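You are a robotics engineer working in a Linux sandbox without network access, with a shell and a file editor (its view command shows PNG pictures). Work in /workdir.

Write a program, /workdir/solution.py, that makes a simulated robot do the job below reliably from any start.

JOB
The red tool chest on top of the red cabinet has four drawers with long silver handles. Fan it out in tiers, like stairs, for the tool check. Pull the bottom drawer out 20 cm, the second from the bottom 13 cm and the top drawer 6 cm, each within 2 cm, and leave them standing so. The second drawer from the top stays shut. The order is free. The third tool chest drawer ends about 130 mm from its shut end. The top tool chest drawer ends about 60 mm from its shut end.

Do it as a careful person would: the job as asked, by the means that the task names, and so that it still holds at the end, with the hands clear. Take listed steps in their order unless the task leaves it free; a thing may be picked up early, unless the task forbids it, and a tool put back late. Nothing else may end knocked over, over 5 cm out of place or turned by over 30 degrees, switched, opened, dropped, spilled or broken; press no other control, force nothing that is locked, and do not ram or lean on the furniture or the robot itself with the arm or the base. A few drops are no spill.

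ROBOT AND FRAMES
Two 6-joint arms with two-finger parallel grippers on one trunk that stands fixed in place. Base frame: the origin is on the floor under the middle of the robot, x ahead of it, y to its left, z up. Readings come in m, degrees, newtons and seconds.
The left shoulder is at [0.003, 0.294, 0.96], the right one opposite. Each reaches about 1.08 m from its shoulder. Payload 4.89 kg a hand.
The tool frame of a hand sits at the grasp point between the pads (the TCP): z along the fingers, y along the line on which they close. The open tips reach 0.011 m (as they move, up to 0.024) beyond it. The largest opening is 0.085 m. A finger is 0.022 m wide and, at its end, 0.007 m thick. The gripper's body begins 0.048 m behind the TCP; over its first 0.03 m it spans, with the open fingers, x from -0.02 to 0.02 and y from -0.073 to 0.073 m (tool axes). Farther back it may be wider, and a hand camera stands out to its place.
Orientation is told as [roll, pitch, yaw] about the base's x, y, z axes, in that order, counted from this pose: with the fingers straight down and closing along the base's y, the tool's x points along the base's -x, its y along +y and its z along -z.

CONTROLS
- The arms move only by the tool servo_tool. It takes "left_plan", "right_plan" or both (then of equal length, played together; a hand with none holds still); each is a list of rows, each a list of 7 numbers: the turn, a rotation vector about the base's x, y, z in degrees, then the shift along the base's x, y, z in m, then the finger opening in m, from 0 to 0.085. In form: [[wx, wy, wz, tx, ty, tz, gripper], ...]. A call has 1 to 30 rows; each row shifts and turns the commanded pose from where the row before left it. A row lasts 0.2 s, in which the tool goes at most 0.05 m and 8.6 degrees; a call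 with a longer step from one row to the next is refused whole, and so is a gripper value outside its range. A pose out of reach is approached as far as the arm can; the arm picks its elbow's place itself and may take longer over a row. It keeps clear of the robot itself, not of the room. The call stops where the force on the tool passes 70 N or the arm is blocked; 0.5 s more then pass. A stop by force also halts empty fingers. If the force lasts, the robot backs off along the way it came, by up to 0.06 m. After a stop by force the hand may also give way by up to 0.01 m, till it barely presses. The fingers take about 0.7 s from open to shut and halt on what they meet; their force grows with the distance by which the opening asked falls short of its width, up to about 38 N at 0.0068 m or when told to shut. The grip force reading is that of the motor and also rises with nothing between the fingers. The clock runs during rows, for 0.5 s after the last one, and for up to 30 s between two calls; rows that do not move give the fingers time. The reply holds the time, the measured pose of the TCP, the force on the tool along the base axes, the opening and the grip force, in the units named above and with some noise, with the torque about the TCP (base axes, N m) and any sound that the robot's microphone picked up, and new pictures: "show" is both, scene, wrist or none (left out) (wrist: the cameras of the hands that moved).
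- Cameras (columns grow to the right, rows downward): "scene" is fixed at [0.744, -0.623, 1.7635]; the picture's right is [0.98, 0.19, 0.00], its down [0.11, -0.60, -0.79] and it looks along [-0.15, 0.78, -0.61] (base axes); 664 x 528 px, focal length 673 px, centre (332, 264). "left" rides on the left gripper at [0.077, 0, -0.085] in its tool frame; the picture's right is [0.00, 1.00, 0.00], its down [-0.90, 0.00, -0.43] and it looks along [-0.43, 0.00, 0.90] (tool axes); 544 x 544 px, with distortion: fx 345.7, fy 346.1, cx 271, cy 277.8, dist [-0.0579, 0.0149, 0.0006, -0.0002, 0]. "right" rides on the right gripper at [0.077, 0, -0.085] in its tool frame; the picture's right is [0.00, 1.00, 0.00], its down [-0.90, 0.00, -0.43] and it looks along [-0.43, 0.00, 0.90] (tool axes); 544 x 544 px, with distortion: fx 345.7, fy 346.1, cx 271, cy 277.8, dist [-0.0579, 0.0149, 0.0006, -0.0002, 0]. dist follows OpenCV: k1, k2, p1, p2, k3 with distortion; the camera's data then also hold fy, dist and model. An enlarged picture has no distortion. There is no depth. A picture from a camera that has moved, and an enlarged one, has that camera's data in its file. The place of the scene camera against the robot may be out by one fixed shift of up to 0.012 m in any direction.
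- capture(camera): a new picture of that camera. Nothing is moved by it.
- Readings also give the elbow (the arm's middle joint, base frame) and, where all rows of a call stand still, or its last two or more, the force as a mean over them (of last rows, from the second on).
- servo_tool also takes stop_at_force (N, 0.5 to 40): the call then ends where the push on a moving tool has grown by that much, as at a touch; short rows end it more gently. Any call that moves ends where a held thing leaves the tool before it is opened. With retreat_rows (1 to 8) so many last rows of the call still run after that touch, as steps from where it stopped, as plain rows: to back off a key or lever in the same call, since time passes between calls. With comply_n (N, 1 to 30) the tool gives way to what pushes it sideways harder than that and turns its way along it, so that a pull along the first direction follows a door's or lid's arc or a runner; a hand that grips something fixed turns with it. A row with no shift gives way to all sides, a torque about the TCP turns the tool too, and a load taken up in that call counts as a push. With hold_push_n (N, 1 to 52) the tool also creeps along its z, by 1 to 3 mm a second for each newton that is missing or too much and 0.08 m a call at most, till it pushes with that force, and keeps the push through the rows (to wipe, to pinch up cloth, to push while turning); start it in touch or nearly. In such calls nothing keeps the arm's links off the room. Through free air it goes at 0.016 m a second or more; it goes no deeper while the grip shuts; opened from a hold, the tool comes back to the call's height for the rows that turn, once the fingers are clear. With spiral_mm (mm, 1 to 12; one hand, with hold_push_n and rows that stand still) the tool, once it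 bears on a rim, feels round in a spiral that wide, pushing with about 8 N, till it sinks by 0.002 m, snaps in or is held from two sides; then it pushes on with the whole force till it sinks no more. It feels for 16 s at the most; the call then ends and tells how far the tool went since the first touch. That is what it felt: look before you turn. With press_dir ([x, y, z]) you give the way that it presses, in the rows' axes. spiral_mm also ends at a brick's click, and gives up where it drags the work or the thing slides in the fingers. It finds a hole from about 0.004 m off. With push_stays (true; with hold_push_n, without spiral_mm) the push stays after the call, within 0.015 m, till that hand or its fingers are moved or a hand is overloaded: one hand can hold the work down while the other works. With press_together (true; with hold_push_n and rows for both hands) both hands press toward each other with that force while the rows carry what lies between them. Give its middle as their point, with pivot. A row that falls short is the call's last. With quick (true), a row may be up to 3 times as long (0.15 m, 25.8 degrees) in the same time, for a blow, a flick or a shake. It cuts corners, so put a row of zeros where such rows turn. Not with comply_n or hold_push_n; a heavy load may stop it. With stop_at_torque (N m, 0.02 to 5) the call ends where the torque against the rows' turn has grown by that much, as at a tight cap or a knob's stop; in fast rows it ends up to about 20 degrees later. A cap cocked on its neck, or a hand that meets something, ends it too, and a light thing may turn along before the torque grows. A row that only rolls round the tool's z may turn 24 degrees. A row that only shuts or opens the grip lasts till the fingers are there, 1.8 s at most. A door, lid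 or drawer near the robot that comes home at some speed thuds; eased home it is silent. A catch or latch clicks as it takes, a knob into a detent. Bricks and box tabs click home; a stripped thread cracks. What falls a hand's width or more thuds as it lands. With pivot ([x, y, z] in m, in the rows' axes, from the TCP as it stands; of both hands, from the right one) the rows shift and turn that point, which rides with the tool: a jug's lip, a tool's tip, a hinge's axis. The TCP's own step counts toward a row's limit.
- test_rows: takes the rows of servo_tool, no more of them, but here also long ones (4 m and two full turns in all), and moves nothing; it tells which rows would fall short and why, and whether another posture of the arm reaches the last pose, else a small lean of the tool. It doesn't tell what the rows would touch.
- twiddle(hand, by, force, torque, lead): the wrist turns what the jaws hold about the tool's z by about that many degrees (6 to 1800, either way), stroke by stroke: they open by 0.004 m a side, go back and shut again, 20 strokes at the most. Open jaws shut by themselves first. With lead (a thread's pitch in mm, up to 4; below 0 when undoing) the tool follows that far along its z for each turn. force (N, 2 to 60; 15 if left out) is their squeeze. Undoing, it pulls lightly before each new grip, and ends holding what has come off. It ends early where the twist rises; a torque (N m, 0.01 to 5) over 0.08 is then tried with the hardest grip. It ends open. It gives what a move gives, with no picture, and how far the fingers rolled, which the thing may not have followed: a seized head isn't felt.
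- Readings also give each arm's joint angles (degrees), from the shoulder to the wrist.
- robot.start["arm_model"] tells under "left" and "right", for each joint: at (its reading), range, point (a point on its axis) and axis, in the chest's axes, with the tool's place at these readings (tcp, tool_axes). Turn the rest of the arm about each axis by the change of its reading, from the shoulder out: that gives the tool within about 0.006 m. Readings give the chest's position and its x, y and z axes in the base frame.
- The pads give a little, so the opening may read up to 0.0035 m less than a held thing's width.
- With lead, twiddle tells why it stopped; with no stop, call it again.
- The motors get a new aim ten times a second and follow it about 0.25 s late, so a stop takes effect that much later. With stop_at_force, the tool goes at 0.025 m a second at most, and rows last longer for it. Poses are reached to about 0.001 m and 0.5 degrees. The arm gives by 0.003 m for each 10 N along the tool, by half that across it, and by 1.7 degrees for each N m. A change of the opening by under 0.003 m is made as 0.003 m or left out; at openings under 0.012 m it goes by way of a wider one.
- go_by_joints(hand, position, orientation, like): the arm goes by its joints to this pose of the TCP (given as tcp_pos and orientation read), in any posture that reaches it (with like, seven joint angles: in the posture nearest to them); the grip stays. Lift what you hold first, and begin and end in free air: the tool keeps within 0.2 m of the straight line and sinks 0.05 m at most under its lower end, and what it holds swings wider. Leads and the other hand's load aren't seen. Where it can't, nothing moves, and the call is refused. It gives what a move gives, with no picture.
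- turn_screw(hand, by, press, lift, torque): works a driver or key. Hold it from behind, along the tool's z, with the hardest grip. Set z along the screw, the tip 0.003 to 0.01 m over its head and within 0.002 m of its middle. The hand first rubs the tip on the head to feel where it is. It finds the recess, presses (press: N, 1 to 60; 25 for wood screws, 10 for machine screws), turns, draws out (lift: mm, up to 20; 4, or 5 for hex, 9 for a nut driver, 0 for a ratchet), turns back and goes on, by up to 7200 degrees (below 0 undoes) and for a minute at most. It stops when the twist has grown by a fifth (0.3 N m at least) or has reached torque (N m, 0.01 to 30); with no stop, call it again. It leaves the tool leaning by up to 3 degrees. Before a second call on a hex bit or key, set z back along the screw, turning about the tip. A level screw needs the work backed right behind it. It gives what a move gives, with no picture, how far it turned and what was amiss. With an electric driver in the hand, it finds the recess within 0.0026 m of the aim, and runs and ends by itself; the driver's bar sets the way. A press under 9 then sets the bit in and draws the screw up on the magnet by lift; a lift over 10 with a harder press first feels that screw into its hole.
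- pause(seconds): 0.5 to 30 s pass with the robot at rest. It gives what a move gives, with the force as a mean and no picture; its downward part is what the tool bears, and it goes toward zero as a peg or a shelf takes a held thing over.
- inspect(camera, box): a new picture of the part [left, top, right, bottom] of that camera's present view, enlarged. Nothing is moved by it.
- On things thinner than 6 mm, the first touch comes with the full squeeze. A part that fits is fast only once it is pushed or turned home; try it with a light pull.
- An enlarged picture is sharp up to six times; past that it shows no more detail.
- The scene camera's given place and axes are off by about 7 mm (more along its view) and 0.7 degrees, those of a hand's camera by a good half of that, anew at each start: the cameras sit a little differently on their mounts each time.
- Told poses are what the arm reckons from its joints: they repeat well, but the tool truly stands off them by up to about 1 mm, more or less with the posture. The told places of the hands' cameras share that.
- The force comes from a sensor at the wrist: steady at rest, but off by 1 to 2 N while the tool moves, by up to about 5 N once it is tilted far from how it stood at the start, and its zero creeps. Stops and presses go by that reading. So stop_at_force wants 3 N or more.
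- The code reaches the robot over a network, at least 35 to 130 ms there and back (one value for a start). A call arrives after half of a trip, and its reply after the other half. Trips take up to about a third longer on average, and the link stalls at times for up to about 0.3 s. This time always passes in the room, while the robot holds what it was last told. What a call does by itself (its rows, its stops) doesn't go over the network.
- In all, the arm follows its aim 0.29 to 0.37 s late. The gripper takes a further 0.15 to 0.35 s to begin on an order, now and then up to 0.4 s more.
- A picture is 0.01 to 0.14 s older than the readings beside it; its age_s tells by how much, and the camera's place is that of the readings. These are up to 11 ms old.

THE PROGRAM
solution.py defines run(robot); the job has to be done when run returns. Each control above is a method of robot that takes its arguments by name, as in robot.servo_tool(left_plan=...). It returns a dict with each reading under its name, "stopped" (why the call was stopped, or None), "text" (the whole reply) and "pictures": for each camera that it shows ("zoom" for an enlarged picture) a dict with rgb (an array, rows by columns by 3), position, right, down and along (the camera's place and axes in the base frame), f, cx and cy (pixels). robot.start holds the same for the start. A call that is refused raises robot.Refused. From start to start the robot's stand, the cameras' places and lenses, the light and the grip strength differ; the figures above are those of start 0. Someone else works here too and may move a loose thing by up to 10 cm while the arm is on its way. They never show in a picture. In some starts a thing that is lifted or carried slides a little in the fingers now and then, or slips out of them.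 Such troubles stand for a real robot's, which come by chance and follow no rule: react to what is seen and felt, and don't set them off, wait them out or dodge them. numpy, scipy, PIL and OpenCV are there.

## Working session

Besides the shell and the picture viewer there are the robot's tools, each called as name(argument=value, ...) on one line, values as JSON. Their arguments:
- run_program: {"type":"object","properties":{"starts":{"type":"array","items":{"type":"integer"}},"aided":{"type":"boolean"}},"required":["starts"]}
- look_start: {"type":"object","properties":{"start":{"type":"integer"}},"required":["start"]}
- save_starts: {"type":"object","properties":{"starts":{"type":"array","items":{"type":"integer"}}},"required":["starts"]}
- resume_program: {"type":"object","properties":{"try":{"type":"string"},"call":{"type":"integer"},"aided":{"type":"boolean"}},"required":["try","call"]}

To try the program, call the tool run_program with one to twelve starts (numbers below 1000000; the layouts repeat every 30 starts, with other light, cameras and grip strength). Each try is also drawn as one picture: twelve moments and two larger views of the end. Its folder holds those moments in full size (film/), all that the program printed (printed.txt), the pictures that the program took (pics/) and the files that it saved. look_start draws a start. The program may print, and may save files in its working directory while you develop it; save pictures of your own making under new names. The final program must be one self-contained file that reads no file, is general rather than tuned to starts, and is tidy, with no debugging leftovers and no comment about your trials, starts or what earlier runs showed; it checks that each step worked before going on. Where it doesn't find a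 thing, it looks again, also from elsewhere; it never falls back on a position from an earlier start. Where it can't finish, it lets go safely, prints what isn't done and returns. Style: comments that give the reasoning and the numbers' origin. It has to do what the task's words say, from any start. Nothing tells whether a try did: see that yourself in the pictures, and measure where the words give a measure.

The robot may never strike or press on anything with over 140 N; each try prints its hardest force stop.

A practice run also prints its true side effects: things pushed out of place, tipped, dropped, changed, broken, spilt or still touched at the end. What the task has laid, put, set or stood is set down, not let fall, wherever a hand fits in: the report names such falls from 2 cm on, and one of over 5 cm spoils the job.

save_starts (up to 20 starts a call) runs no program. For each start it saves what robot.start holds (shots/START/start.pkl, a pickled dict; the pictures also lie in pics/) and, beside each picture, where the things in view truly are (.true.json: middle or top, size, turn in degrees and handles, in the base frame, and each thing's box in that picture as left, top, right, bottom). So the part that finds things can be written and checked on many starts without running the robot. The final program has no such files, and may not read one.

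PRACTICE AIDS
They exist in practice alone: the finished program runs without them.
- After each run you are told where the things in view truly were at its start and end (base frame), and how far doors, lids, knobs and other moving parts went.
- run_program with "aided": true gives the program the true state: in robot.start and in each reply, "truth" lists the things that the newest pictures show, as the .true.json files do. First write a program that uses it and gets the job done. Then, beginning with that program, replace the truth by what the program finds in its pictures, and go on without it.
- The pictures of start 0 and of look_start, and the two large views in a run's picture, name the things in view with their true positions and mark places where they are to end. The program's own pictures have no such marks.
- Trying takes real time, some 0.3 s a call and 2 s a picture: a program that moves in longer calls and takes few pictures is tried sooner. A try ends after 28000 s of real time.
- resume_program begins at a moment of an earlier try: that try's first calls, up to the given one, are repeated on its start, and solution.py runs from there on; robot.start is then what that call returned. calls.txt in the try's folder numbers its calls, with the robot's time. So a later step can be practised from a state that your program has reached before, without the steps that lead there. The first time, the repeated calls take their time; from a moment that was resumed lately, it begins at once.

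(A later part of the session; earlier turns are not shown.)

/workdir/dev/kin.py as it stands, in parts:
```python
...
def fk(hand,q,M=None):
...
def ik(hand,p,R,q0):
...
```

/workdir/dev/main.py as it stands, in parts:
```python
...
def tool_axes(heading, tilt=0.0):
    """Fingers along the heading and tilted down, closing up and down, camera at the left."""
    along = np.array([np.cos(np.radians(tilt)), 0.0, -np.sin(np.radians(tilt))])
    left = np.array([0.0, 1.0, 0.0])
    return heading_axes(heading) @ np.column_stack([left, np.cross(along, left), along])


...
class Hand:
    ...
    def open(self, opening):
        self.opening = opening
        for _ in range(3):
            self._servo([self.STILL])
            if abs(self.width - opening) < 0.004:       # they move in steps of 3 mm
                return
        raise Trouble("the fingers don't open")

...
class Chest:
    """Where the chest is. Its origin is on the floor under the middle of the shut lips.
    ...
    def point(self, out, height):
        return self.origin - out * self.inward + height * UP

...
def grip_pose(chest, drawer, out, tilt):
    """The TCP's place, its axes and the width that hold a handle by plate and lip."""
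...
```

```bash
cd /workdir && cp dev/main.py solution.py; sed -n 1,62p runs/009_start102/printed.txt | sed 's/0\.0, 0\.0, 0\.0, //' | cut -c1-250
```

```text
t=2.6 n=9 row=[-0.0056, 0.0278, 0.0] op=0.085 {} -> pos=[0.3041, 0.4061, 1.3535] ori=[-0.2, -0.1, 0.0] w=0.0853 gf=0.0 F=[0.0, 0.1, -0.1] stop=None
t=8.1 n=1 row=[0.0, 0.0, 0.0] op=0.085 {} -> pos=[0.5, -0.0303, 1.1805] ori=[90.0, 0.1, -64.3] w=0.0853 gf=0.0 F=[5.1, 0.9, 0.9] stop=None
t=9.2 n=2 row=[0.0, 0.0, 0.0] op=0.085 {'show': 'wrist'} -> pos=[0.5, -0.0304, 1.1806] ori=[90.0, 0.1, -64.3] w=0.0853 gf=0.1 F=[4.6, 1.2, 0.8] stop=None
t=11.2 n=6 row=[0.0, 0.0, -0.0267] op=0.085 {} -> pos=[0.5005, -0.0304, 1.0204] ori=[90.1, 0.1, -64.3] w=0.0853 gf=0.1 F=[3.7, 0.0, 2.0] stop=None
t=12.4 n=2 row=[0.0, 0.0, 0.0] op=0.085 {'show': 'wrist'} -> pos=[0.5004, -0.0304, 1.0201] ori=[90.0, 0.1, -64.3] w=0.0853 gf=0.1 F=[3.6, -0.1, 1.9] stop=None
t=14.4 n=6 row=[0.0, 0.0, -4.2464, 0.0217, 0.0054, 0.0119] op=0.085 {} -> pos=[0.6298, 0.0023, 1.0911] ori=[89.9, 0.0, -89.7] w=0.0853 gf=0.0 F=[2.4, 0.5, -0.7] stop=None
t=15.6 n=2 row=[0.0, 0.0, 0.0] op=0.085 {'show': 'wrist'} -> pos=[0.6297, 0.0021, 1.091] ori=[90.0, 0.0, -89.7] w=0.0853 gf=0.2 F=[2.6, 0.7, -0.9] stop=None
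t=17.0 n=3 row=[0.0, 0.0, 0.02] op=0.085 {} -> pos=[0.6298, 0.002, 1.1509] ori=[89.9, 0.0, -89.7] w=0.0853 gf=0.1 F=[2.7, 0.7, -0.3] stop=None
t=18.1 n=2 row=[0.0, 0.0, 0.0] op=0.085 {'show': 'wrist'} -> pos=[0.6297, 0.0021, 1.1509] ori=[90.0, 0.0, -89.7] w=0.0853 gf=0.0 F=[2.2, 0.7, -0.1] stop=None
t=19.3 n=2 row=[0.0, 0.0, 0.0261] op=0.085 {} -> pos=[0.6297, 0.0022, 1.2031] ori=[89.9, 0.0, -89.7] w=0.0853 gf=0.1 F=[2.4, 0.7, -0.4] stop=None
t=21.1 n=1 row=[0.0, 0.0, 0.0] op=0.0 {} -> pos=[0.63, 0.0023, 1.2032] ori=[89.9, 0.0, -89.7] w=0.0 gf=28.3 F=[2.9, 0.3, 0.2] stop=None
t=23.4 n=8 row=[0.0294, 0.0, 0.0] op=0.0 {} -> pos=[0.8653, 0.0026, 1.2031] ori=[89.9, 0.0, -89.8] w=0.0 gf=28.8 F=[1.6, 0.8, 0.2] stop=None
t=29.8 n=30 row=[0.001, 0.0, 0.0] op=0.0 {'stop_at_force': 4.0} -> pos=[0.892, 0.0022, 1.2028] ori=[90.0, 0.0, -89.8] w=0.0 gf=25.6 F=[2.1, 0.6, 0.4] stop=stopped in row 29 (right hand): the force on the tool changed by as much as was asked; the comm
t=31.8 n=6 row=[-0.0044, 0.0, 0.0001] op=0.0 {} -> pos=[0.8655, 0.0024, 1.2038] ori=[90.0, 0.0, -89.8] w=0.0 gf=28.6 F=[2.6, 0.6, 0.5] stop=None
t=33.5 n=1 row=[0.0, 0.0, 0.0] op=0.065 {} -> pos=[0.8653, 0.0024, 1.2041] ori=[90.0, 0.0, -89.8] w=0.0653 gf=0.0 F=[3.1, 0.8, 0.4] stop=None
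t=36.9 n=13 row=[0.0038, 0.0, 0.0] op=0.065 {'stop_at_force': 8.0} -> pos=[0.9147, 0.0027, 1.2036] ori=[89.9, 0.0, -89.8] w=0.0653 gf=0.1 F=[2.0, 0.2, 0.3] stop=None
t=40.2 n=30 row=[0.0, 0.0, -0.001] op=0.065 {'stop_at_force': 4.0} -> pos=[0.9145, 0.0028, 1.195] ori=[90.0, 0.0, -89.7] w=0.0648 gf=0.0 F=[2.4, 0.7, 2.2] stop=stopped in row 14 (right hand): the force on the tool changed by as much as was asked; the
t=41.4 n=2 row=[0.0001, -0.0002, 0.0043] op=0.065 {} -> pos=[0.9149, 0.0017, 1.203] ori=[89.9, 0.0, -89.7] w=0.0653 gf=0.0 F=[2.2, 0.8, -0.2] stop=None
t=43.9 n=9 row=[-0.0044, -0.0, 0.0] op=0.065 {'stop_at_force': 8.0} -> pos=[0.8758, 0.002, 1.2032] ori=[90.0, 0.0, -89.8] w=0.0653 gf=0.0 F=[3.0, 0.2, 0.7] stop=None
t=46.3 n=8 row=[-0.0297, -0.0, 0.0] op=0.065 {} -> pos=[0.6381, 0.0018, 1.2027] ori=[90.0, 0.0, -89.9] w=0.0653 gf=0.1 F=[2.8, 0.2, 0.6] stop=None
t=48.8 n=9 row=[0.0, 0.0, -0.0279] op=0.065 {} -> pos=[0.6385, 0.0022, 0.9523] ori=[90.1, 0.1, -90.1] w=0.0653 gf=0.0 F=[3.2, 0.6, 0.0] stop=None
t=50.0 n=2 row=[0.0, 0.0, 0.0] op=0.065 {'show': 'wrist'} -> pos=[0.6384, 0.0022, 0.952] ori=[90.1, 0.0, -90.0] w=0.0653 gf=0.1 F=[2.9, 0.6, 0.0] stop=None
t=51.4 n=3 row=[0.0, 0.0, 0.02] op=0.065 {} -> pos=[0.6384, 0.002, 1.0114] ori=[90.0, 0.0, -90.0] w=0.0653 gf=0.1 F=[3.0, 0.4, 0.8] stop=None
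t=52.5 n=2 row=[0.0, 0.0, 0.0] op=0.065 {'show': 'wrist'} -> pos=[0.6384, 0.002, 1.0117] ori=[90.1, 0.0, -90.0] w=0.0653 gf=0.1 F=[3.0, 0.4, 0.6] stop=None
GRIP 0 0.0 0.0 [0.9147 0.0025 1.006 ] 0.025 origin [0.916  0.0025 0.    ] heights [0.9935 1.0631 1.1328 1.2025] seen [0.982  1.0516 1.1213 1.191 ] 0.059303917087907575
t=53.5 n=1 row=[0.0, 0.0, -0.006] op=0.065 {} -> pos=[0.6382, 0.0019, 1.006] ori=[90.0, 0.0, -90.0] w=0.0653 gf=0.1 F=[2.3, 0.5, 0.8] stop=None
t=54.9 n=1 row=[0.0, 0.0, 0.0] op=0.05 {} -> pos=[0.6382, 0.0019, 1.006] ori=[90.0, 0.0, -90.0] w=0.05 gf=0.1 F=[2.5, 0.4, 1.0] stop=None
t=57.2 n=8 row=[0.0291, 0.0, 0.0] op=0.05 {} -> pos=[0.8711, 0.0023, 1.006] ori=[90.0, 0.0, -90.1] w=0.05 gf=0.1 F=[2.1, -0.3, 0.9] stop=None
t=60.4 n=12 row=[0.0037, 0.0, 0.0] op=0.05 {'stop_at_force': 8.0} -> pos=[0.9155, 0.0017, 1.0055] ori=[90.0, 0.0, -90.0] w=0.05 gf=0.0 F=[1.5, 0.8, 0.5] stop=None
t=61.9 n=1 row=[0.0, 0.0, 0.0] op=0.0 {} -> pos=[0.9137, 0.0017, 0.9976] ori=[89.7, 0.0, -90.1] w=0.0235 gf=35.6 F=[-1.8, 0.5, -15.3] stop=None
t=68.7 n=30 row=[-0.005, -0.0, 0.0] op=0.0 {'stop_at_force': 30.0} -> pos=[0.7671, 0.0019, 0.9973] ori=[89.9, 0.0, -90.0] w=0.0235 gf=35.2 F=[6.0, 0.5, -27.4] stop=None
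t=71.4 n=10 row=[-0.005, -0.0, 0.0] op=0.0 {'stop_at_force': 30.0} -> pos=[0.7163, 0.0018, 0.9973] ori=[89.8, 0.0, -90.0] w=0.0235 gf=36.2 F=[6.2, -1.3, -29.9] stop=None
t=74.2 n=1 row=[0.0, 0.0, 0.0] op=0.05 {} -> pos=[0.7162, 0.0018, 0.9972] ori=[90.0, 0.0, -90.0] w=0.0505 gf=0.0 F=[3.0, -0.3, -0.5] stop=None
t=76.8 n=9 row=[-0.0044, -0.0, 0.0] op=0.05 {'stop_at_force': 8.0} -> pos=[0.6758, 0.0024, 1.0059] ori=[90.0, 0.0, -90.0] w=0.0505 gf=0.0 F=[2.8, 0.4, 0.3] stop=None
t=77.9 n=2 row=[-0.0188, -0.0, 0.0] op=0.05 {} -> pos=[0.6385, 0.002, 1.0059] ori=[90.0, 0.0, -90.0] w=0.0505 gf=0.0 F=[2.7, 0.4, 0.9] stop=None
t=79.1 n=2 row=[-0.0, 0.0, -0.027] op=0.05 {} -> pos=[0.6384, 0.0021, 0.9524] ori=[90.1, 0.0, -90.1] w=0.0505 gf=0.0 F=[2.2, 0.3, 0.9] stop=None
t=80.2 n=2 row=[0.0, 0.0, 0.0] op=0.05 {'show': 'wrist'} -> pos=[0.6383, 0.002, 0.9521] ori=[90.0, 0.0, -90.0] w=0.0505 gf=0.0 F=[2.0, 0.2, 1.3] stop=None
t=81.7 n=3 row=[0.0, 0.0, 0.02] op=0.05 {} -> pos=[0.6379, 0.0017, 1.0117] ori=[90.0, 0.0, -90.0] w=0.0505 gf=0.0 F=[2.9, 0.0, 0.1] stop=None
t=82.8 n=2 row=[0.0, 0.0, 0.0] op=0.05 {'show': 'wrist'} -> pos=[0.638, 0.0018, 1.0117] ori=[90.0, 0.0, -90.0] w=0.0505 gf=0.0 F=[2.7, 0.3, 0.0] stop=None
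t=83.8 n=1 row=[0.0, 0.0, 0.0096] op=0.05 {} -> pos=[0.6377, 0.002, 1.0217] ori=[90.0, 0.0, -90.0] w=0.0505 gf=0.2 F=[1.9, 0.1, 0.1] stop=None
t=85.0 n=2 row=[0.0, 0.0, 0.0] op=0.05 {'show': 'wrist'} -> pos=[0.6377, 0.002, 1.0217] ori=[90.0, 0.0, -90.0] w=0.0505 gf=0.0 F=[2.0, -0.1, 0.0] stop=None
t=86.4 n=3 row=[0.0, 0.0, 0.02] op=0.05 {} -> pos=[0.6383, 0.0019, 1.0814] ori=[90.0, 0.0, -90.0] w=0.0505 gf=0.0 F=[2.5, 0.5, 0.4] stop=None
t=87.6 n=2 row=[0.0, 0.0, 0.0] op=0.05 {'show': 'wrist'} -> pos=[0.6383, 0.0019, 1.0815] ori=[90.0, 0.0, -90.0] w=0.0505 gf=0.1 F=[2.3, 0.3, -0.3] stop=None
GRIP 1 0.0 18.0 [0.9111 0.0025 1.0809] 0.0308 origin [0.916  0.0025 0.    ] heights [0.9935 1.0631 1.1328 1.2025] seen [0.982  1.0516 1.1213 1.191 ] 0.059303917087907575
t=89.0 n=3 row=[-0.0062, 6.0, 0.0294] op=0.05 {} -> pos=[0.6376, 0.0019, 1.1698] ori=[71.9, -0.1, -89.7] w=0.0505 gf=0.0 F=[1.5, 0.9, 0.6] stop=None
t=89.9 n=1 row=[0.0, 0.0, 0.0] op=0.05 {} -> pos=[0.6377, 0.0017, 1.1695] ori=[71.9, -0.1, -89.8] w=0.0505 gf=0.0 F=[1.3, 0.8, 0.5] stop=None
t=92.5 n=9 row=[0.0257, 0.0, -0.0083] op=0.05 {} -> pos=[0.869, 0.0016, 1.0951] ori=[71.8, -0.2, -89.8] w=0.0505 gf=0.0 F=[2.4, 0.6, 0.6] stop=None
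t=95.4 n=12 row=[0.0036, 0.0, -0.0012] op=0.05 {'stop_at_force': 8.0} -> pos=[0.9035, 0.0006, 1.0823] ori=[72.3, -0.1, -89.7] w=0.0505 gf=0.1 F=[1.6, 0.2, 1.2] stop=None
t=97.2 n=1 row=[0.0, 0.0, 0.0] op=0.0 {} -> pos=[0.8943, 0.002, 1.0841] ori=[71.3, -0.1, -90.0] w=0.004 gf=33.8 F=[-26.9, -5.6, -0.1] stop=None
t=100.0 n=1 row=[0.0, 0.0, 0.0] op=0.05 {} -> pos=[0.893, 0.002, 1.0855] ori=[71.0, -0.3, -90.1] w=0.0505 gf=0.0 F=[2.2, 0.6, 0.6] stop=None
t=102.6 n=9 row=[-0.0042, -0.0, 0.0014] op=0.05 {'stop_at_force': 8.0} -> pos=[0.8658, 0.0013, 1.0949] ori=[72.4, -0.1, -89.9] w=0.0505 gf=0.2 F=[2.5, -0.3, 0.5] stop=None
t=105.1 n=9 row=[-0.0262, -0.0, 0.0085] op=0.05 {} -> pos=[0.6299, 0.001, 1.1709] ori=[72.4, -0.1, -89.9] w=0.0505 gf=0.1 F=[2.9, 0.9, 1.0] stop=None
t=106.3 n=2 row=[0.0, 0.0, 0.0] op=0.05 {} -> pos=[0.63, 0.0012, 1.1709] ori=[72.4, -0.1, -89.9] w=0.0505 gf=0.0 F=[2.8, 0.8, 1.0] stop=None
t=107.3 n=1 row=[0.0994, 0.4001, -0.041, 0.007, 0.001, -0.001] op=0.05 {} -> pos=[0.6371, 0.0022, 1.1703] ori=[71.9, 0.0, -89.9] w=0.0505 gf=0.0 F=[1.8, 0.4, 0.6] stop=None
t=109.0 n=5 row=[0.0037, -3.6, -0.0, -0.0, -0.0, -0.0297] op=0.05 {} -> pos=[0.637, 0.0018, 1.0221] ori=[89.9, 0.0, -89.8] w=0.0505 gf=0.0 F=[2.8, 0.3, 0.5] stop=None
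t=110.2 n=2 row=[0.0, 0.0, 0.0] op=0.05 {'show': 'wrist'} -> pos=[0.6369, 0.0018, 1.0219] ori=[89.8, 0.0, -89.8] w=0.0505 gf=0.1 F=[2.6, 0.3, 0.8] stop=None
t=111.6 n=3 row=[0.0, 0.0, 0.02] op=0.05 {} -> pos=[0.6371, 0.0015, 1.0816] ori=[89.7, 0.0, -89.8] w=0.0505 gf=0.0 F=[2.4, 0.5, -0.2] stop=None
t=112.8 n=2 row=[0.0, 0.0, 0.0] op=0.05 {'show': 'wrist'} -> pos=[0.6371, 0.0016, 1.0816] ori=[89.8, 0.0, -89.8] w=0.0505 gf=0.0 F=[2.3, 0.4, -0.4] stop=None
GRIP 1 0.0 18.0 [0.9111 0.0025 1.0809] 0.0308 origin [0.916  0.0025 0.    ] heights [0.9935 1.0631 1.1328 1.2025] seen [0.982  1.0516 1.1213 1.191 ] 0.059303917087907575
t=114.3 n=3 row=[-0.0062, 6.0, 0.0294] op=0.05 {} -> pos=[0.637, 0.0019, 1.1699] ori=[71.9, 0.0, -89.9] w=0.0505 gf=0.1 F=[1.7, 0.2, -0.1] stop=None
t=115.2 n=1 row=[0.0, 0.0, 0.0] op=0.05 {} -> pos=[0.6367, 0.0019, 1.1699] ori=[72.0, 0.0, -89.8] w=0.0505 gf=0.0 F=[1.9, 0.3, 0.1] stop=None
t=117.8 n=9 row=[0.0257, 0.0, -0.0083] op=0.05 {} -> pos=[0.8683, 0.0015, 1.0949] ori=[71.9, 0.0, -89.8] w=0.0505 gf=0.1 F=[2.2, 0.8, 0.9] stop=None
```

```bash
cd /workdir && sed -n 12,80p runs/009_start100/printed.txt | grep -v "show" | sed 's/0\.0, 0\.0, 0\.0, //' | cut -c1-250
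```

```text
t=22.4 n=8 row=[0.0294, 0.0001, 0.0] op=0.0 {} -> pos=[0.7781, 0.0005, 1.2052] ori=[89.8, 0.1, -90.1] w=0.0 gf=32.4 F=[-1.1, 1.5, 1.0] stop=None
t=26.7 n=30 row=[0.001, 0.0, 0.0] op=0.0 {'stop_at_force': 4.0} -> pos=[0.7925, 0.0004, 1.206] ori=[89.9, 0.1, -90.0] w=0.0 gf=32.7 F=[-1.2, 1.8, 1.1] stop=stopped in row 18 (right hand): the force on the tool changed by as much as was asked; the com
t=28.0 n=3 row=[-0.005, -0.0001, -0.0002] op=0.0 {} -> pos=[0.7779, -0.0003, 1.2044] ori=[89.9, 0.1, -90.0] w=0.0 gf=32.7 F=[0.2, 1.5, 1.3] stop=None
t=29.7 n=1 row=[0.0, 0.0, 0.0] op=0.065 {} -> pos=[0.7778, -0.0003, 1.2044] ori=[89.8, 0.1, -90.0] w=0.0653 gf=0.1 F=[0.2, 1.2, 1.5] stop=None
t=32.4 n=10 row=[0.0038, 0.0, 0.0] op=0.065 {'stop_at_force': 8.0} -> pos=[0.8159, 0.0002, 1.2046] ori=[89.8, 0.1, -90.0] w=0.0653 gf=0.1 F=[-0.8, 1.6, 1.5] stop=None
t=36.0 n=30 row=[0.0, 0.0, -0.001] op=0.065 {'stop_at_force': 4.0} -> pos=[0.816, 0.0, 1.1936] ori=[89.9, 0.1, -90.0] w=0.0648 gf=0.1 F=[0.1, 1.6, 3.2] stop=stopped in row 15 (right hand): the force on the tool changed by as much as was asked; the co
t=37.3 n=3 row=[-0.0003, 0.0001, 0.004] op=0.065 {} -> pos=[0.8146, -0.0002, 1.2054] ori=[89.8, 0.1, -90.0] w=0.0653 gf=0.0 F=[-0.3, 1.6, 0.8] stop=None
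t=39.8 n=9 row=[-0.0044, -0.0, 0.0] op=0.065 {'stop_at_force': 8.0} -> pos=[0.7754, 0.0005, 1.2055] ori=[89.9, 0.1, -90.0] w=0.0653 gf=0.1 F=[-0.1, 1.4, 0.8] stop=None
t=42.1 n=8 row=[-0.0297, -0.0001, 0.0] op=0.065 {} -> pos=[0.5378, -0.0012, 1.2054] ori=[90.0, 0.1, -89.8] w=0.0653 gf=0.0 F=[0.4, 1.4, 1.1] stop=None
t=44.6 n=9 row=[0.0, 0.0, -0.0279] op=0.065 {} -> pos=[0.5378, -0.0002, 0.9544] ori=[90.1, 0.1, -89.9] w=0.0653 gf=0.1 F=[-0.7, 1.1, 1.8] stop=None
t=46.8 n=2 row=[0.0, 0.0, 0.03] op=0.065 {} -> pos=[0.5378, -0.0002, 1.0148] ori=[89.9, 0.1, -89.8] w=0.0653 gf=0.0 F=[-0.4, 1.3, 0.9] stop=None
GRIP 0 0.0 0.0 [8.1520e-01 2.0000e-04 1.0046e+00] 0.025 origin [8.165e-01 2.000e-04 0.000e+00] heights [0.9921 1.0619 1.1315 1.2011] seen [0.984  1.0538 1.1234 1.193 ] 0.12451658051761959
t=48.9 n=1 row=[0.0, -0.0, -0.0094] op=0.065 {} -> pos=[0.5376, -0.0002, 1.005] ori=[90.0, 0.1, -89.9] w=0.0653 gf=0.0 F=[0.0, 1.6, 1.4] stop=None
t=50.2 n=1 row=[0.0, 0.0, 0.0] op=0.05 {} -> pos=[0.5377, -0.0001, 1.005] ori=[90.0, 0.1, -89.9] w=0.05 gf=0.2 F=[-0.1, 1.6, 1.5] stop=None
t=52.5 n=8 row=[0.0291, 0.0001, 0.0] op=0.05 {} -> pos=[0.7701, 0.0004, 1.0047] ori=[90.0, 0.1, -89.9] w=0.05 gf=0.1 F=[-1.1, 1.3, 1.0] stop=None
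t=55.5 n=12 row=[0.0037, 0.0, 0.0] op=0.05 {'stop_at_force': 8.0} -> pos=[0.8144, 0.0004, 1.0046] ori=[90.0, 0.1, -89.9] w=0.05 gf=0.0 F=[-0.9, 1.7, 1.1] stop=None
t=57.7 n=1 row=[0.0, 0.0, 0.0] op=0.0 {} -> pos=[0.813, 0.0003, 0.9964] ori=[89.9, 0.0, -89.8] w=0.0235 gf=44.8 F=[-3.8, 2.5, -13.9] stop=None
t=64.3 n=30 row=[-0.0049, -0.0, 0.0] op=0.0 {'stop_at_force': 30.0} -> pos=[0.669, 0.0002, 0.9964] ori=[90.1, 0.0, -89.8] w=0.0235 gf=44.3 F=[3.5, 5.6, -20.4] stop=None
t=67.2 n=11 row=[-0.0049, -0.0, 0.0] op=0.0 {'stop_at_force': 30.0} -> pos=[0.615, 0.0002, 0.9964] ori=[90.2, 0.0, -89.8] w=0.0235 gf=44.8 F=[3.6, 4.8, -22.8] stop=None
t=69.0 n=1 row=[0.0, 0.0, 0.0] op=0.05 {} -> pos=[0.6141, 0.0003, 0.997] ori=[90.3, 0.0, -89.8] w=0.0505 gf=0.1 F=[0.3, 1.6, 0.8] stop=None
t=71.5 n=9 row=[-0.0044, -0.0, 0.0] op=0.05 {'stop_at_force': 8.0} -> pos=[0.5744, -0.0001, 1.0054] ori=[90.3, 0.0, -89.8] w=0.0505 gf=0.1 F=[0.0, 1.5, 0.9] stop=None
t=72.5 n=2 row=[-0.0188, -0.0, 0.0] op=0.05 {} -> pos=[0.5364, 0.0004, 1.0046] ori=[90.3, 0.0, -89.7] w=0.0505 gf=0.1 F=[-0.3, 1.3, 1.5] stop=None
t=73.8 n=2 row=[0.0, -0.0, -0.0253] op=0.05 {} -> pos=[0.5371, -0.0003, 0.9543] ori=[89.9, 0.0, -89.8] w=0.0505 gf=0.0 F=[-0.6, 1.8, 1.4] stop=None
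t=76.1 n=2 row=[0.0, 0.0, 0.03] op=0.05 {} -> pos=[0.5367, 0.0004, 1.0152] ori=[89.8, -0.1, -89.8] w=0.0505 gf=0.0 F=[-0.3, 1.4, 0.5] stop=None
t=78.1 n=1 row=[0.0, 0.0, 0.0098] op=0.05 {} -> pos=[0.5367, 0.0006, 1.0244] ori=[89.8, -0.1, -89.8] w=0.0505 gf=0.1 F=[-0.4, 1.5, 0.6] stop=None
t=80.6 n=3 row=[0.0, 0.0, 0.02] op=0.05 {} -> pos=[0.5367, 0.0006, 1.084] ori=[89.8, -0.1, -89.8] w=0.0505 gf=0.0 F=[-0.5, 1.5, 0.9] stop=None
GRIP 1 0.0 18.0 [8.1160e-01 2.0000e-04 1.0796e+00] 0.0308 origin [8.165e-01 2.000e-04 0.000e+00] heights [0.9921 1.0619 1.1315 1.2011] seen [0.984  1.0538 1.1234 1.193 ] 0.12451658051761959
t=83.2 n=4 row=[-0.0098, 4.5, -0.0212] op=0.05 {} -> pos=[0.5364, 0.0004, 1.1686] ori=[72.0, -0.1, -89.8] w=0.0505 gf=0.0 F=[-0.4, 0.6, 1.1] stop=None
t=84.1 n=1 row=[0.0, 0.0, 0.0] op=0.05 {} -> pos=[0.5365, 0.0003, 1.1687] ori=[72.1, -0.1, -89.8] w=0.0505 gf=0.0 F=[-0.5, 0.5, 1.1] stop=None
t=86.6 n=9 row=[0.0257, 0.0001, -0.0083] op=0.05 {} -> pos=[0.7677, 0.0014, 1.0942] ori=[72.1, -0.1, -89.8] w=0.0505 gf=0.2 F=[-0.3, 1.1, 1.2] stop=None
t=89.7 n=12 row=[0.0036, 0.0, -0.0012] op=0.05 {'stop_at_force': 8.0} -> pos=[0.8108, 0.0013, 1.0798] ori=[72.1, -0.1, -89.8] w=0.0505 gf=0.0 F=[0.0, 0.7, 1.4] stop=None
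t=91.8 n=1 row=[0.0, 0.0, 0.0] op=0.0 {} -> pos=[0.8067, 0.0013, 1.072] ori=[71.1, -0.1, -89.8] w=0.0272 gf=45.0 F=[-10.4, -1.2, -8.7] stop=None
t=97.9 n=27 row=[-0.0048, -0.0, 0.0] op=0.0 {'stop_at_force': 30.0} -> pos=[0.6842, 0.001, 1.0718] ori=[72.2, 0.0, -89.8] w=0.0272 gf=44.9 F=[3.6, 1.9, -19.4] stop=None
t=100.5 n=1 row=[0.0, 0.0, 0.0] op=0.05 {} -> pos=[0.6839, 0.001, 1.0717] ori=[72.7, 0.0, -89.8] w=0.0508 gf=0.0 F=[0.2, 0.9, 1.1] stop=None
t=103.0 n=9 row=[-0.0042, -0.0, 0.0014] op=0.05 {'stop_at_force': 8.0} -> pos=[0.6433, 0.0012, 1.0927] ori=[72.2, 0.0, -89.8] w=0.0508 gf=0.1 F=[0.1, 0.9, 1.1] stop=None
t=104.5 n=4 row=[-0.0265, -0.0001, 0.0086] op=0.05 {} -> pos=[0.5374, 0.0012, 1.1266] ori=[72.2, 0.0, -89.7] w=0.0505 gf=0.0 F=[0.1, 0.7, 1.4] stop=None
t=106.0 n=4 row=[0.0098, -4.5, 0.0, -0.0, -0.0, -0.0257] op=0.05 {} -> pos=[0.5378, 0.0004, 1.0247] ori=[90.1, 0.1, -89.9] w=0.0505 gf=0.0 F=[-0.4, 1.4, 1.3] stop=None
t=108.5 n=3 row=[0.0, 0.0, 0.02] op=0.05 {} -> pos=[0.5374, 0.0009, 1.0836] ori=[90.0, 0.0, -90.0] w=0.0508 gf=0.1 F=[-0.5, 1.4, 1.1] stop=None
t=110.5 n=1 row=[0.0, 0.0, 0.0096] op=0.05 {} -> pos=[0.5378, 0.0009, 1.0937] ori=[90.0, 0.0, -90.0] w=0.0505 gf=0.1 F=[-0.3, 1.2, 0.8] stop=None
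t=112.9 n=3 row=[0.0, 0.0, 0.02] op=0.05 {} -> pos=[0.5378, 0.0005, 1.1539] ori=[89.9, 0.0, -90.0] w=0.0505 gf=0.0 F=[-0.6, 1.2, 0.9] stop=None
t=115.0 n=1 row=[0.0, 0.0, 0.0096] op=0.05 {} -> pos=[0.5376, 0.0008, 1.163] ori=[90.0, 0.0, -90.0] w=0.0505 gf=0.0 F=[-0.4, 1.7, 0.8] stop=None
t=117.4 n=3 row=[0.0, 0.0, 0.02] op=0.05 {} -> pos=[0.538, 0.0007, 1.2233] ori=[90.0, 0.0, -90.0] w=0.0505 gf=0.1 F=[0.1, 1.3, 0.7] stop=None
GRIP 3 0.0 0.0 [8.1520e-01 2.0000e-04 1.2136e+00] 0.025 origin [8.165e-01 2.000e-04 0.000e+00] heights [0.9921 1.0619 1.1315 1.2011] seen [0.984  1.0538 1.1234 1.193 ] 0.12451658051761959
t=119.5 n=1 row=[0.0, -0.0, -0.0094] op=0.05 {} -> pos=[0.5376, 0.001, 1.2135] ori=[90.0, 0.0, -90.0] w=0.0505 gf=0.0 F=[-0.3, 1.2, 2.2] stop=None
t=120.4 n=1 row=[0.0, 0.0, 0.0] op=0.05 {} -> pos=[0.5376, 0.001, 1.2138] ori=[90.0, 0.0, -90.0] w=0.0505 gf=0.0 F=[-0.3, 1.5, 2.2] stop=None
t=122.7 n=8 row=[0.0291, 0.0001, 0.0] op=0.05 {} -> pos=[0.7708, 0.0014, 1.2137] ori=[90.0, 0.0, -90.0] w=0.0505 gf=0.1 F=[-0.3, 1.6, 0.9] stop=None
t=125.7 n=12 row=[0.0037, 0.0, 0.0] op=0.05 {'stop_at_force': 8.0} -> pos=[0.8151, 0.002, 1.2138] ori=[90.0, 0.0, -90.0] w=0.0508 gf=0.0 F=[-0.5, 1.4, 1.7] stop=None
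t=127.4 n=1 row=[0.0, 0.0, 0.0] op=0.0 {} -> pos=[0.814, 0.0019, 1.2056] ori=[89.5, 0.0, -90.0] w=0.0235 gf=45.0 F=[-5.5, -0.5, -8.9] stop=None
t=130.7 n=13 row=[-0.0046, -0.0, 0.0] op=0.0 {'stop_at_force': 30.0} -> pos=[0.7569, 0.0017, 1.2057] ori=[90.2, 0.0, -90.0] w=0.0235 gf=45.3 F=[2.9, 1.7, -19.2] stop=None
t=133.3 n=1 row=[0.0, 0.0, 0.0] op=0.05 {} -> pos=[0.7566, 0.0017, 1.2056] ori=[90.9, 0.0, -90.0] w=0.0505 gf=0.1 F=[-0.2, 1.8, 1.2] stop=None
t=135.8 n=9 row=[-0.0044, -0.0, 0.0] op=0.05 {'stop_at_force': 8.0} -> pos=[0.7153, 0.0018, 1.2143] ori=[90.0, -0.1, -90.0] w=0.0505 gf=0.1 F=[0.2, 1.7, 1.4] stop=None
t=137.7 n=6 row=[-0.0296, -0.0001, 0.0] op=0.05 {} -> pos=[0.5386, 0.001, 1.214] ori=[90.0, -0.1, -90.0] w=0.0505 gf=0.0 F=[0.2, 1.4, 1.7] stop=None
t=138.8 n=2 row=[0.0, -0.0, -0.0253] op=0.05 {} -> pos=[0.5378, 0.0008, 1.163] ori=[90.1, -0.1, -90.0] w=0.0505 gf=0.0 F=[-0.2, 1.5, 1.8] stop=None
t=141.2 n=3 row=[0.0, 0.0, 0.02] op=0.05 {} -> pos=[0.538, 0.0008, 1.2228] ori=[89.9, -0.1, -90.0] w=0.0505 gf=0.0 F=[-0.4, 1.7, 0.9] stop=None
t=144.9 n=9 row=[0.0, 0.0, -0.0299] op=0.05 {} -> pos=[0.5377, 0.0012, 0.9536] ori=[90.1, -0.1, -90.0] w=0.0505 gf=0.1 F=[-0.4, 1.4, 1.8] stop=None
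```

```bash
cd /workdir && cat dev/kin.py; ls dev; ls shots | head -40; cat dev/lib.py | head -60
```

```text
import pickle, numpy as np
from scipy.spatial.transform import Rotation as Rot
from scipy.optimize import least_squares
S=pickle.load(open('/workdir/shots/0/start.pkl','rb'))
R0=np.diag([-1.,1,-1])
def fk(hand,q,M=None):
    m=(M or S['arm_model'])[hand]
    R=np.eye(3);t=np.zeros(3);pts=[]
    for i in range(7):
        p=np.array(m['point'][i]);a=np.array(m['axis'][i])
        pts.append(R@p+t+[0,0,.96])
        if np.linalg.norm(a)<.5: continue
        Ri=Rot.from_rotvec(a/np.linalg.norm(a)*np.radians(q[i]-m['at'][i])).as_matrix()
        t=R@(p-Ri@p)+t;R=R@Ri
    return R@np.array(m['tcp'])+t+[0,0,.96], R@np.array(m['tool_axes']).T, np.array(pts)
def ik(hand,p,R,q0):
    idx=[0,1,3,4,5,6]
    def f(x):
        q=np.zeros(7);q[idx]=x
        a,B,_=fk(hand,q)
        return np.r_[(a-p)*1000,Rot.from_matrix(B@R.T).as_rotvec()*300]
    r=least_squares(f,np.array(q0)[idx],method='lm')
    q=np.zeros(7);q[idx]=r.x
    return q,np.linalg.norm(r.fun)
def grip_R(pitch_down,side,yaw=0):
    z=np.array([np.cos(np.radians(pitch_down)),0,-np.sin(np.radians(pitch_down))])
    x=np.array([0,side,0.]);y=np.cross(z,x)
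    return Rot.from_euler('z',yaw,degrees=True).as_matrix()@np.c_[x,y,z]
def follow(hand,q,p,R,n=20):
    p0,Ra,_=fk(hand,q);rv=Rot.from_matrix(R@Ra.T).as_rotvec();worst=0
    for k in range(1,n+1):
        q,e=ik(hand,p0+(p-p0)*k/n,Rot.from_rotvec(rv*k/n).as_matrix()@Ra,q);worst=max(worst,e)
    return q,worst
if __name__=='__main__':
    np.set_printoptions(precision=3,suppress=True,linewidth=200)
    for hand in ['right']:
      for side in (1,-1):
        for pd in (0,15):
          q=S[hand+'_joint angles']
          q,e=follow(hand,q,np.array([.6,-.05,1.2]),grip_R(pd,side))
          for p in ([.93,-.05,1.2],[.93,-.05,.99],[.83,-.05,.99],[.63,-.05,.99],[.52,-.05,.99]):
            q,e=follow(hand,q,np.array(p),grip_R(pd,side),8)
            pts=fk(hand,q)[2]
            print(hand,side,pd,p,q.round(0),round(e,2),'elbow',pts[3],'w1',pts[4],'w2',pts[5])
    print('flipped')
    for side in (1,-1):
      for p in ([.93,-.05,1.2],[.93,-.05,.99],[.83,-.05,.99],[.63,-.05,.99],[.52,-.05,.99]):
        q,e=ik('right',np.array(p),grip_R(0,side),[25,20,0,90,20,-90,90*side])
        pts=fk('right',q)[2]
        print(side,p,q.round(0),round(e,2),'elbow',pts[3],'w1',pts[4],'w2',pts[5])
e1.py
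e2.py
e3.py
e4.py
kin.py
lib.py
log.py
m1.py
main.py
rect.py
t1.py
t2.py
t3.py
t4.py
t5.py
0
1
10
11
12
13
14
15
16
17
18
19
2
20
21
22
23
24
25
26
27
28
29
3
4
5
6
7
8
9
import numpy as np, pickle
from scipy.spatial.transform import Rotation as Rot
R0=np.diag([-1.,1,-1])
def rpy(R): return Rot.from_matrix(R@R0).as_euler('xyz',degrees=True).tolist()
def mat(o): return Rot.from_euler('xyz',o,degrees=True).as_matrix()@R0
def grip_R(pitch_down,side,yaw=0):
    z=np.array([np.cos(np.radians(pitch_down)),0,-np.sin(np.radians(pitch_down))])
    x=np.array([0,side,0.]);y=np.cross(z,x)
    return Rot.from_euler('z',yaw,degrees=True).as_matrix()@np.c_[x,y,z]
class Arm:
    def __init__(s,robot,hand):
        s.r=robot;s.h=hand;s.last=robot.start;s.grip=min(s.last[hand+'_width'],.085);s.cp=s.p;s.cR=s.R
    @property
    def p(s): return np.array(s.last[s.h+'_tcp_pos'])
    @property
    def R(s): return mat(s.last[s.h+'_orientation'])
    def show(s,tag=''):
        l=s.last;h=s.h
        print(tag,'t',l['t'],l[h+'_tcp_pos'],l[h+'_orientation'],'F',l.get(h+'_mean force',l[h+'_force']),'T',l[h+'_wrist_torque'],'w',l[h+'_width'],l[h+'_grasp_force'],(l['stopped'] or '')[:70],[(t['name'][:3],t.get('now')) for t in l.get('truth',[])])
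    def rows(s,rows,tag='',**k):
        s.last=s.r.servo_tool(**{s.h+'_plan':[list(map(float,r)) for r in rows]},**k);s.show(tag)
        for r in rows:
            s.cp=s.cp+r[3:6];s.cR=Rot.from_rotvec(r[:3],degrees=True).as_matrix()@s.cR
        if s.last['stopped']:
            s.cp=s.p
            if 'measured one' in s.last['stopped']: s.cR=s.R
        return s.last
    def move(s,p=None,R=None,grip=None,step=.04,tag='move',hold=0,**k):
        if grip is not None: s.grip=grip
        d=np.zeros(3) if p is None else np.array(p)-s.cp
        w=np.zeros(3) if R is None else np.degrees(Rot.from_matrix(R@s.cR.T).as_rotvec())
        n=int(max(1,np.ceil(np.linalg.norm(d)/step),np.ceil(np.linalg.norm(w)/8)))
        return s.rows([[*(w/n),*(d/n),s.grip]]*n+[[0]*6+[s.grip]]*hold,tag,**k)
    def probe(s,d,tag):
        p0=s.cp.copy()
        r=s.move(p0+d,step=max(.001,np.linalg.norm(d)/29.5),stop_at_force=4,tag='PROBE '+tag)
        print('    travelled',(s.p-p0).round(4))
        s.move(p0,step=.005,tag='back',hold=2)
    def joints(s,p,R,like):
        s.last=s.r.go_by_joints(hand=s.h,position=list(p),orientation=rpy(R),like=like);s.show('joints');s.cp=np.array(p);s.cR=R;return s.last
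```

```bash
cd /workdir/dev && cat > t6.py <<'EOF'
import pickle, numpy as np
from kin import *
import main as M
np.set_printoptions(precision=3,suppress=True,linewidth=200)
ch=[]
for s in range(30):
    st=pickle.load(open(f'/workdir/shots/{s}/start.pkl','rb'))
    ch.append(st['chest position'])
print(np.array(ch).min(0),np.array(ch).max(0))
for x0 in (0.818,0.918):
  for y in (0,-.05,-.1,-.15):
    chest=M.Chest(np.array([x0,y,0]),0,np.array([.984,1.054,1.123,1.193]),np.zeros(4))
    for name,(p,R) in dict(third=M.grip_pose(chest,1,0,18)[:2], top=M.grip_pose(chest,3,0,0)[:2], bottom=M.grip_pose(chest,0,0,0)[:2],
                           toptilt=M.grip_pose(chest,3,0,18)[:2],
                           lane_low=(chest.point(M.LANE,.95),M.tool_axes(0)), lane_hi=(chest.point(M.LANE+.03,1.22),M.tool_axes(0))).items():
        q,e=ik('right',p,R,[30,0,0,70,10,-100,-90])
        pts=fk('right',q)[2]
        print(x0,y,name,p,q.round(0),round(e,2),'elbow',pts[3],'w1',pts[4])
EOF
python3 t6.py
```

```text
[-0.   -0.    0.96] [0.   0.   0.96]
0.818 0 third [0.813 0.    1.072] [  27.   45.    0.   48.  -17. -116.  -81.] 0.0 elbow [ 0.324 -0.276  1.261] w1 [ 0.672 -0.097  1.24 ]
0.818 0 top [0.817 0.    1.206] [  28.   37.    0.   51.   -1. -118.  -90.] 0.0 elbow [ 0.286 -0.294  1.297] w1 [ 0.633 -0.113  1.305]
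0.818 0 bottom [0.817 0.    0.996] [  28.   44.    0.   71.   25. -118.  -90.] 0.0 elbow [ 0.32  -0.277  1.265] w1 [ 0.633 -0.113  1.096]
0.818 0 toptilt [0.813 0.    1.211] [  27.   51.    0.   16.  -43. -116.  -81.] 0.0 elbow [ 0.35  -0.263  1.228] w1 [ 0.672 -0.097  1.379]
0.818 0 lane_low [0.539 0.    0.95 ] [  44.   27.    0.  110.   47. -134.  -90.] 0.0 elbow [ 0.195 -0.278  1.337] w1 [ 0.386 -0.091  1.05 ]
0.818 0 lane_hi [0.509 0.    1.22 ] [  47.    8.    0.   91.    9. -137.  -90.] 0.0 elbow [ 0.097 -0.37   1.381] w1 [ 0.36  -0.086  1.32 ]
0.818 -0.05 third [ 0.813 -0.05   1.072] [  23.   40.    0.   57.  -13. -112.  -82.] 0.0 elbow [ 0.306 -0.307  1.288] w1 [ 0.664 -0.154  1.241]
0.818 -0.05 top [ 0.817 -0.05   1.206] [  24.   32.    0.   60.    2. -113.  -90.] 0.0 elbow [ 0.266 -0.323  1.319] w1 [ 0.625 -0.167  1.305]
0.818 -0.05 bottom [ 0.817 -0.05   0.996] [  24.   40.    0.   78.   29. -113.  -90.] 0.0 elbow [ 0.31  -0.304  1.284] w1 [ 0.625 -0.167  1.096]
0.818 -0.05 toptilt [ 0.813 -0.05   1.211] [  23.   41.    0.   34.  -34. -112.  -82.] 0.0 elbow [ 0.315 -0.303  1.279] w1 [ 0.664 -0.154  1.38 ]
0.818 -0.05 lane_low [ 0.539 -0.05   0.95 ] [  40.   23.    0.  117.   50. -130.  -90.] 0.0 elbow [ 0.184 -0.308  1.351] w1 [ 0.378 -0.148  1.05 ]
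0.818 -0.05 lane_hi [ 0.509 -0.05   1.22 ] [  42.    2.    0.   97.    9. -132.  -90.] 0.0 elbow [ 0.067 -0.404  1.385] w1 [ 0.353 -0.144  1.32 ]
0.818 -0.1 third [ 0.813 -0.1    1.072] [  19.   35.    0.   65.   -9. -108.  -84.] 0.0 elbow [ 0.289 -0.335  1.308] w1 [ 0.655 -0.21   1.241]
0.818 -0.1 top [ 0.817 -0.1    1.206] [  19.   28.    0.   66.    4. -109.  -90.] 0.0 elbow [ 0.247 -0.348  1.335] w1 [ 0.616 -0.22   1.305]
0.818 -0.1 bottom [ 0.817 -0.1    0.996] [  19.   37.    0.   84.   31. -109.  -90.] 0.0 elbow [ 0.299 -0.33   1.299] w1 [ 0.616 -0.22   1.096]
0.818 -0.1 toptilt [ 0.813 -0.1    1.211] [  19.   35.    0.   44.  -30. -108.  -84.] 0.0 elbow [ 0.29  -0.334  1.307] w1 [ 0.655 -0.21   1.38 ]
0.818 -0.1 lane_low [ 0.539 -0.1    0.95 ] [  34.   19.    0.  124.   53. -124.  -90.] 0.0 elbow [ 0.17  -0.338  1.362] w1 [ 0.368 -0.206  1.05 ]
0.818 -0.1 lane_hi [ 0.509 -0.1    1.22 ] [  37.   -4.    0.  103.    9. -127.  -90.] 0.0 elbow [ 0.032 -0.432  1.384] w1 [ 0.343 -0.202  1.32 ]
0.818 -0.15 third [ 0.813 -0.15   1.072] [  14.   31.    0.   71.   -7. -103.  -86.] 0.0 elbow [ 0.273 -0.359  1.323] w1 [ 0.645 -0.265  1.241]
0.818 -0.15 top [ 0.817 -0.15   1.206] [  14.   24.    0.   72.    6. -104.  -90.] 0.0 elbow [ 0.228 -0.37   1.347] w1 [ 0.606 -0.273  1.305]
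0.818 -0.15 bottom [ 0.817 -0.15   0.996] [  14.   34.    0.   89.   33. -104.  -90.] 0.0 elbow [ 0.289 -0.354  1.312] w1 [ 0.606 -0.273  1.096]
0.818 -0.15 toptilt [ 0.813 -0.15   1.211] [  14.   31.    0.   51.  -27. -103.  -86.] 0.0 elbow [ 0.268 -0.36   1.326] w1 [ 0.645 -0.265  1.38 ]
0.818 -0.15 lane_low [ 0.539 -0.15   0.95 ] [-109.  -48.    0.  231.  -88.  -19. -270.] 0.0 elbow [ 0.172 -0.122  1.242] w1 [ 0.177 -0.108  0.85 ]
0.818 -0.15 lane_hi [ 0.509 -0.15   1.22 ] [  29.  -10.    0.  109.    9. -119.  -90.] 0.0 elbow [-0.009 -0.451  1.378] w1 [ 0.329 -0.261  1.32 ]
0.918 0 third [0.913 0.    1.072] [  24.   70.    0.   -0.  -39. -112.  -82.] 3.8 elbow [ 0.423 -0.254  1.105] w1 [ 0.761 -0.106  1.238]
0.918 0 top [0.917 0.    1.206] [  24.   57.    0.   15.  -17. -114.  -90.] 0.0 elbow [ 0.384 -0.268  1.189] w1 [ 0.726 -0.116  1.305]
0.918 0 bottom [0.917 0.    0.996] [  24.   56.    0.   49.   15. -114.  -90.] 0.0 elbow [ 0.38  -0.27   1.196] w1 [ 0.726 -0.116  1.096]
0.918 0 toptilt [0.913 0.    1.211] [  23.   62.    0.   -0.  -42. -109.  -85.] 46.22 elbow [ 0.403 -0.27   1.161] w1 [ 0.722 -0.137  1.346]
0.918 0 lane_low [0.639 0.    0.95 ] [  37.   33.    0.   99.   43. -127.  -90.] 0.0 elbow [ 0.242 -0.275  1.315] w1 [ 0.473 -0.102  1.05 ]
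0.918 0 lane_hi [0.609 0.    1.22 ] [  39.   16.    0.   82.    7. -129.  -90.] 0.0 elbow [ 0.144 -0.343  1.369] w1 [ 0.447 -0.099  1.32 ]
0.918 -0.05 third [ 0.913 -0.05   1.072] [  20.   57.    0.   26.  -26. -109.  -84.] 0.0 elbow [ 0.392 -0.292  1.193] w1 [ 0.757 -0.158  1.241]
0.918 -0.05 top [ 0.917 -0.05   1.206] [  20.   48.    0.   32.   -9. -110.  -90.] 0.0 elbow [ 0.356 -0.303  1.242] w1 [ 0.719 -0.169  1.305]
0.918 -0.05 bottom [ 0.917 -0.05   0.996] [  20.   52.    0.   57.   19. -110.  -90.] 0.0 elbow [ 0.371 -0.298  1.223] w1 [ 0.719 -0.169  1.096]
0.918 -0.05 toptilt [ 0.913 -0.05   1.211] [  19.   61.    0.   -0.  -45. -107.  -85.] 28.24 elbow [ 0.408 -0.29   1.167] w1 [ 0.731 -0.177  1.359]
0.918 -0.05 lane_low [ 0.639 -0.05   0.95 ] [  32.   29.    0.  106.   46. -122.  -90.] 0.0 elbow [ 0.233 -0.303  1.33 ] w1 [ 0.465 -0.158  1.05 ]
0.918 -0.05 lane_hi [ 0.609 -0.05   1.22 ] [  34.   10.    0.   89.    9. -124.  -90.] 0.0 elbow [ 0.117 -0.373  1.378] w1 [ 0.438 -0.155  1.32 ]
0.918 -0.1 third [ 0.913 -0.1    1.072] [  16.   50.    0.   38.  -20. -105.  -85.] 0.0 elbow [ 0.373 -0.322  1.231] w1 [ 0.749 -0.213  1.241]
0.918 -0.1 top [ 0.917 -0.1    1.206] [  16.   43.    0.   42.   -5. -106.  -90.] 0.0 elbow [ 0.336 -0.332  1.271] w1 [ 0.71  -0.222  1.305]
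0.918 -0.1 bottom [ 0.917 -0.1    0.996] [  16.   48.    0.   64.   22. -106.  -90.] 0.0 elbow [ 0.362 -0.324  1.244] w1 [ 0.71  -0.222  1.096]
0.918 -0.1 toptilt [ 0.913 -0.1    1.211] [  16.   60.    0.   -0.  -47. -105.  -85.] 12.04 elbow [ 0.411 -0.313  1.174] w1 [ 0.737 -0.22   1.371]
0.918 -0.1 lane_low [ 0.639 -0.1    0.95 ] [  27.   26.    0.  113.   48. -117.  -90.] 0.0 elbow [ 0.221 -0.331  1.343] w1 [ 0.454 -0.213  1.05 ]
0.918 -0.1 lane_hi [ 0.609 -0.1    1.22 ] [  29.    5.    0.   94.    9. -119.  -90.] 0.0 elbow [ 0.088 -0.397  1.383] w1 [ 0.428 -0.212  1.32 ]
0.918 -0.15 third [ 0.913 -0.15   1.072] [  12.   46.    0.   46.  -16. -101.  -86.] 0.0 elbow [ 0.357 -0.349  1.256] w1 [ 0.74  -0.268  1.241]
0.918 -0.15 top [ 0.917 -0.15   1.206] [  12.   39.    0.   49.   -2. -102.  -90.] 0.0 elbow [ 0.319 -0.357  1.291] w1 [ 0.702 -0.274  1.305]
0.918 -0.15 bottom [ 0.917 -0.15   0.996] [  12.   45.    0.   69.   25. -102.  -90.] 0.0 elbow [ 0.353 -0.349  1.26 ] w1 [ 0.702 -0.274  1.096]
0.918 -0.15 toptilt [ 0.913 -0.15   1.211] [  12.   54.    0.   10.  -44. -101.  -86.] 0.0 elbow [ 0.396 -0.341  1.208] w1 [ 0.74  -0.268  1.38 ]
0.918 -0.15 lane_low [ 0.639 -0.15   0.95 ] [  21.   22.    0.  118.   51. -111.  -90.] 0.0 elbow [ 0.209 -0.357  1.353] w1 [ 0.442 -0.269  1.05 ]
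0.918 -0.15 lane_hi [ 0.609 -0.15   1.22 ] [  22.   -0.    0.  100.   10. -112.  -90.] 0.0 elbow [ 0.057 -0.414  1.385] w1 [ 0.415 -0.268  1.32 ]
```

```bash
cd /workdir && ls runs; ls runs/009_start102/film; grep -h PROBE -A1 runs/00[1-6]*/printed.txt | cut -c1-220 | head -60
```

```text
003_start0
004_start24
005_start24
006_start24
007_start0
007_start1
007_start12
007_start13
007_start14
007_start21
007_start24
007_start29
007_start3
007_start7
008_start100
008_start101
008_start102
009_start100
009_start102
00_0s.png
01_12s.png
02_30s.png
03_44s.png
04_57s.png
05_80s.png
06_92s.png
07_113s.png
08_127s.png
09_142s.png
10_171s.png
11_186s.png
PROBE lip front t 13.8 [0.7915, 0.0004, 0.996] [89.9, -0.1, -89.9] F [-3.9, 0.6, 0.4] T [0.05, -0.11, -0.22] w 0.0 31.9 stopped in row 16 (right hand): the force on the tool changed by as mu [('bot', -0.0), ('thi', 0.0),
    travelled [ 0.0135  0.0004 -0.0005]
--
PROBE face t 23.9 [0.8253, 0.0003, 1.0315] [89.9, -0.1, -89.9] F [-3.9, 0.9, 0.7] T [0.06, -0.03, -0.25] w 0.0 31.0 stopped in row 20 (right hand): the force on the tool changed by as mu [('bot', -0.0), ('thi', -0.0), ('
    travelled [0.0173 0.0003 0.    ]
--
PROBE plate top t 29.3 [0.808, -0.0003, 1.0213] [89.9, -0.1, -89.9] F [-3.6, 1.3, 1.0] T [0.07, -0.07, -0.28] w 0.0 31.3 stopped in row 14 (right hand): the force on the tool changed by as mu [('bot', 0.0), ('thi', -0.0)
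    travelled [ 0.     -0.0003 -0.0102]
--
PROBE next lip bottom t 34.5 [0.8083, -0.0005, 1.0418] [89.9, 0.0, -89.9] F [-3.4, 1.3, -3.2] T [0.08, -0.25, -0.32] w 0.0 31.4 stopped in row 14 (right hand): the force on the tool changed by as mu [('bot', 0.0), ('thi'
    travelled [ 0.0003 -0.0005  0.0103]
--
PROBE up t 63.9 [0.8146, 0.0005, 1.0795] [70.1, 0.0, -90.2] F [-4.1, 0.3, -1.8] T [0.0, -0.22, -0.16] w 0.0465 1.0 stopped in row 11 (right hand): the force on the tool changed by as mu [('bot', 0.1987), ('thi', 0.0), ('
    travelled [0.0006 0.0005 0.0073]
--
PROBE down t 68.7 [0.8144, -0.0, 1.0633] [70.4, 0.0, -90.2] F [-2.8, 0.7, 1.7] T [0.01, -0.14, -0.18] w 0.0465 0.5 stopped in row 13 (right hand): the force on the tool changed by as mu [('bot', 0.1987), ('thi', 0.0), ('
    travelled [ 0.0004 -0.     -0.0089]
--
PROBE in t 72.5 [0.8194, 0.0, 1.0716] [70.4, 0.0, -90.2] F [-3.8, 0.3, -0.1] T [0.02, -0.25, -0.14] w 0.0459 0.0 stopped in row 8 (right hand): the force on the tool changed by as muc [('bot', 0.1987), ('thi', 0.0), ('to
    travelled [ 0.0054  0.     -0.0006]
--
PROBE down t 96.1 [0.6842, -0.0002, 1.0632] [70.3, 0.1, -89.9] F [-2.4, 1.1, 1.1] T [0.0, -0.23, -0.23] w 0.0465 0.6 stopped in row 14 (right hand): the force on the tool changed by as mu [('bot', 0.1987), ('thi', 0.1269
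    travelled [ 0.0002 -0.0002 -0.009 ]
--
PROBE down t 106.9 [0.6423, 0.0001, 1.0465] [70.2, 0.1, -89.9] F [-2.9, 1.2, 1.9] T [0.0, -0.1, -0.23] w 0.0459 0.0 stopped in row 26 (right hand): the force on the tool changed by as mu [('bot', 0.1987), ('thi', 0.1269)
    travelled [ 0.0006  0.0001 -0.0411]
```

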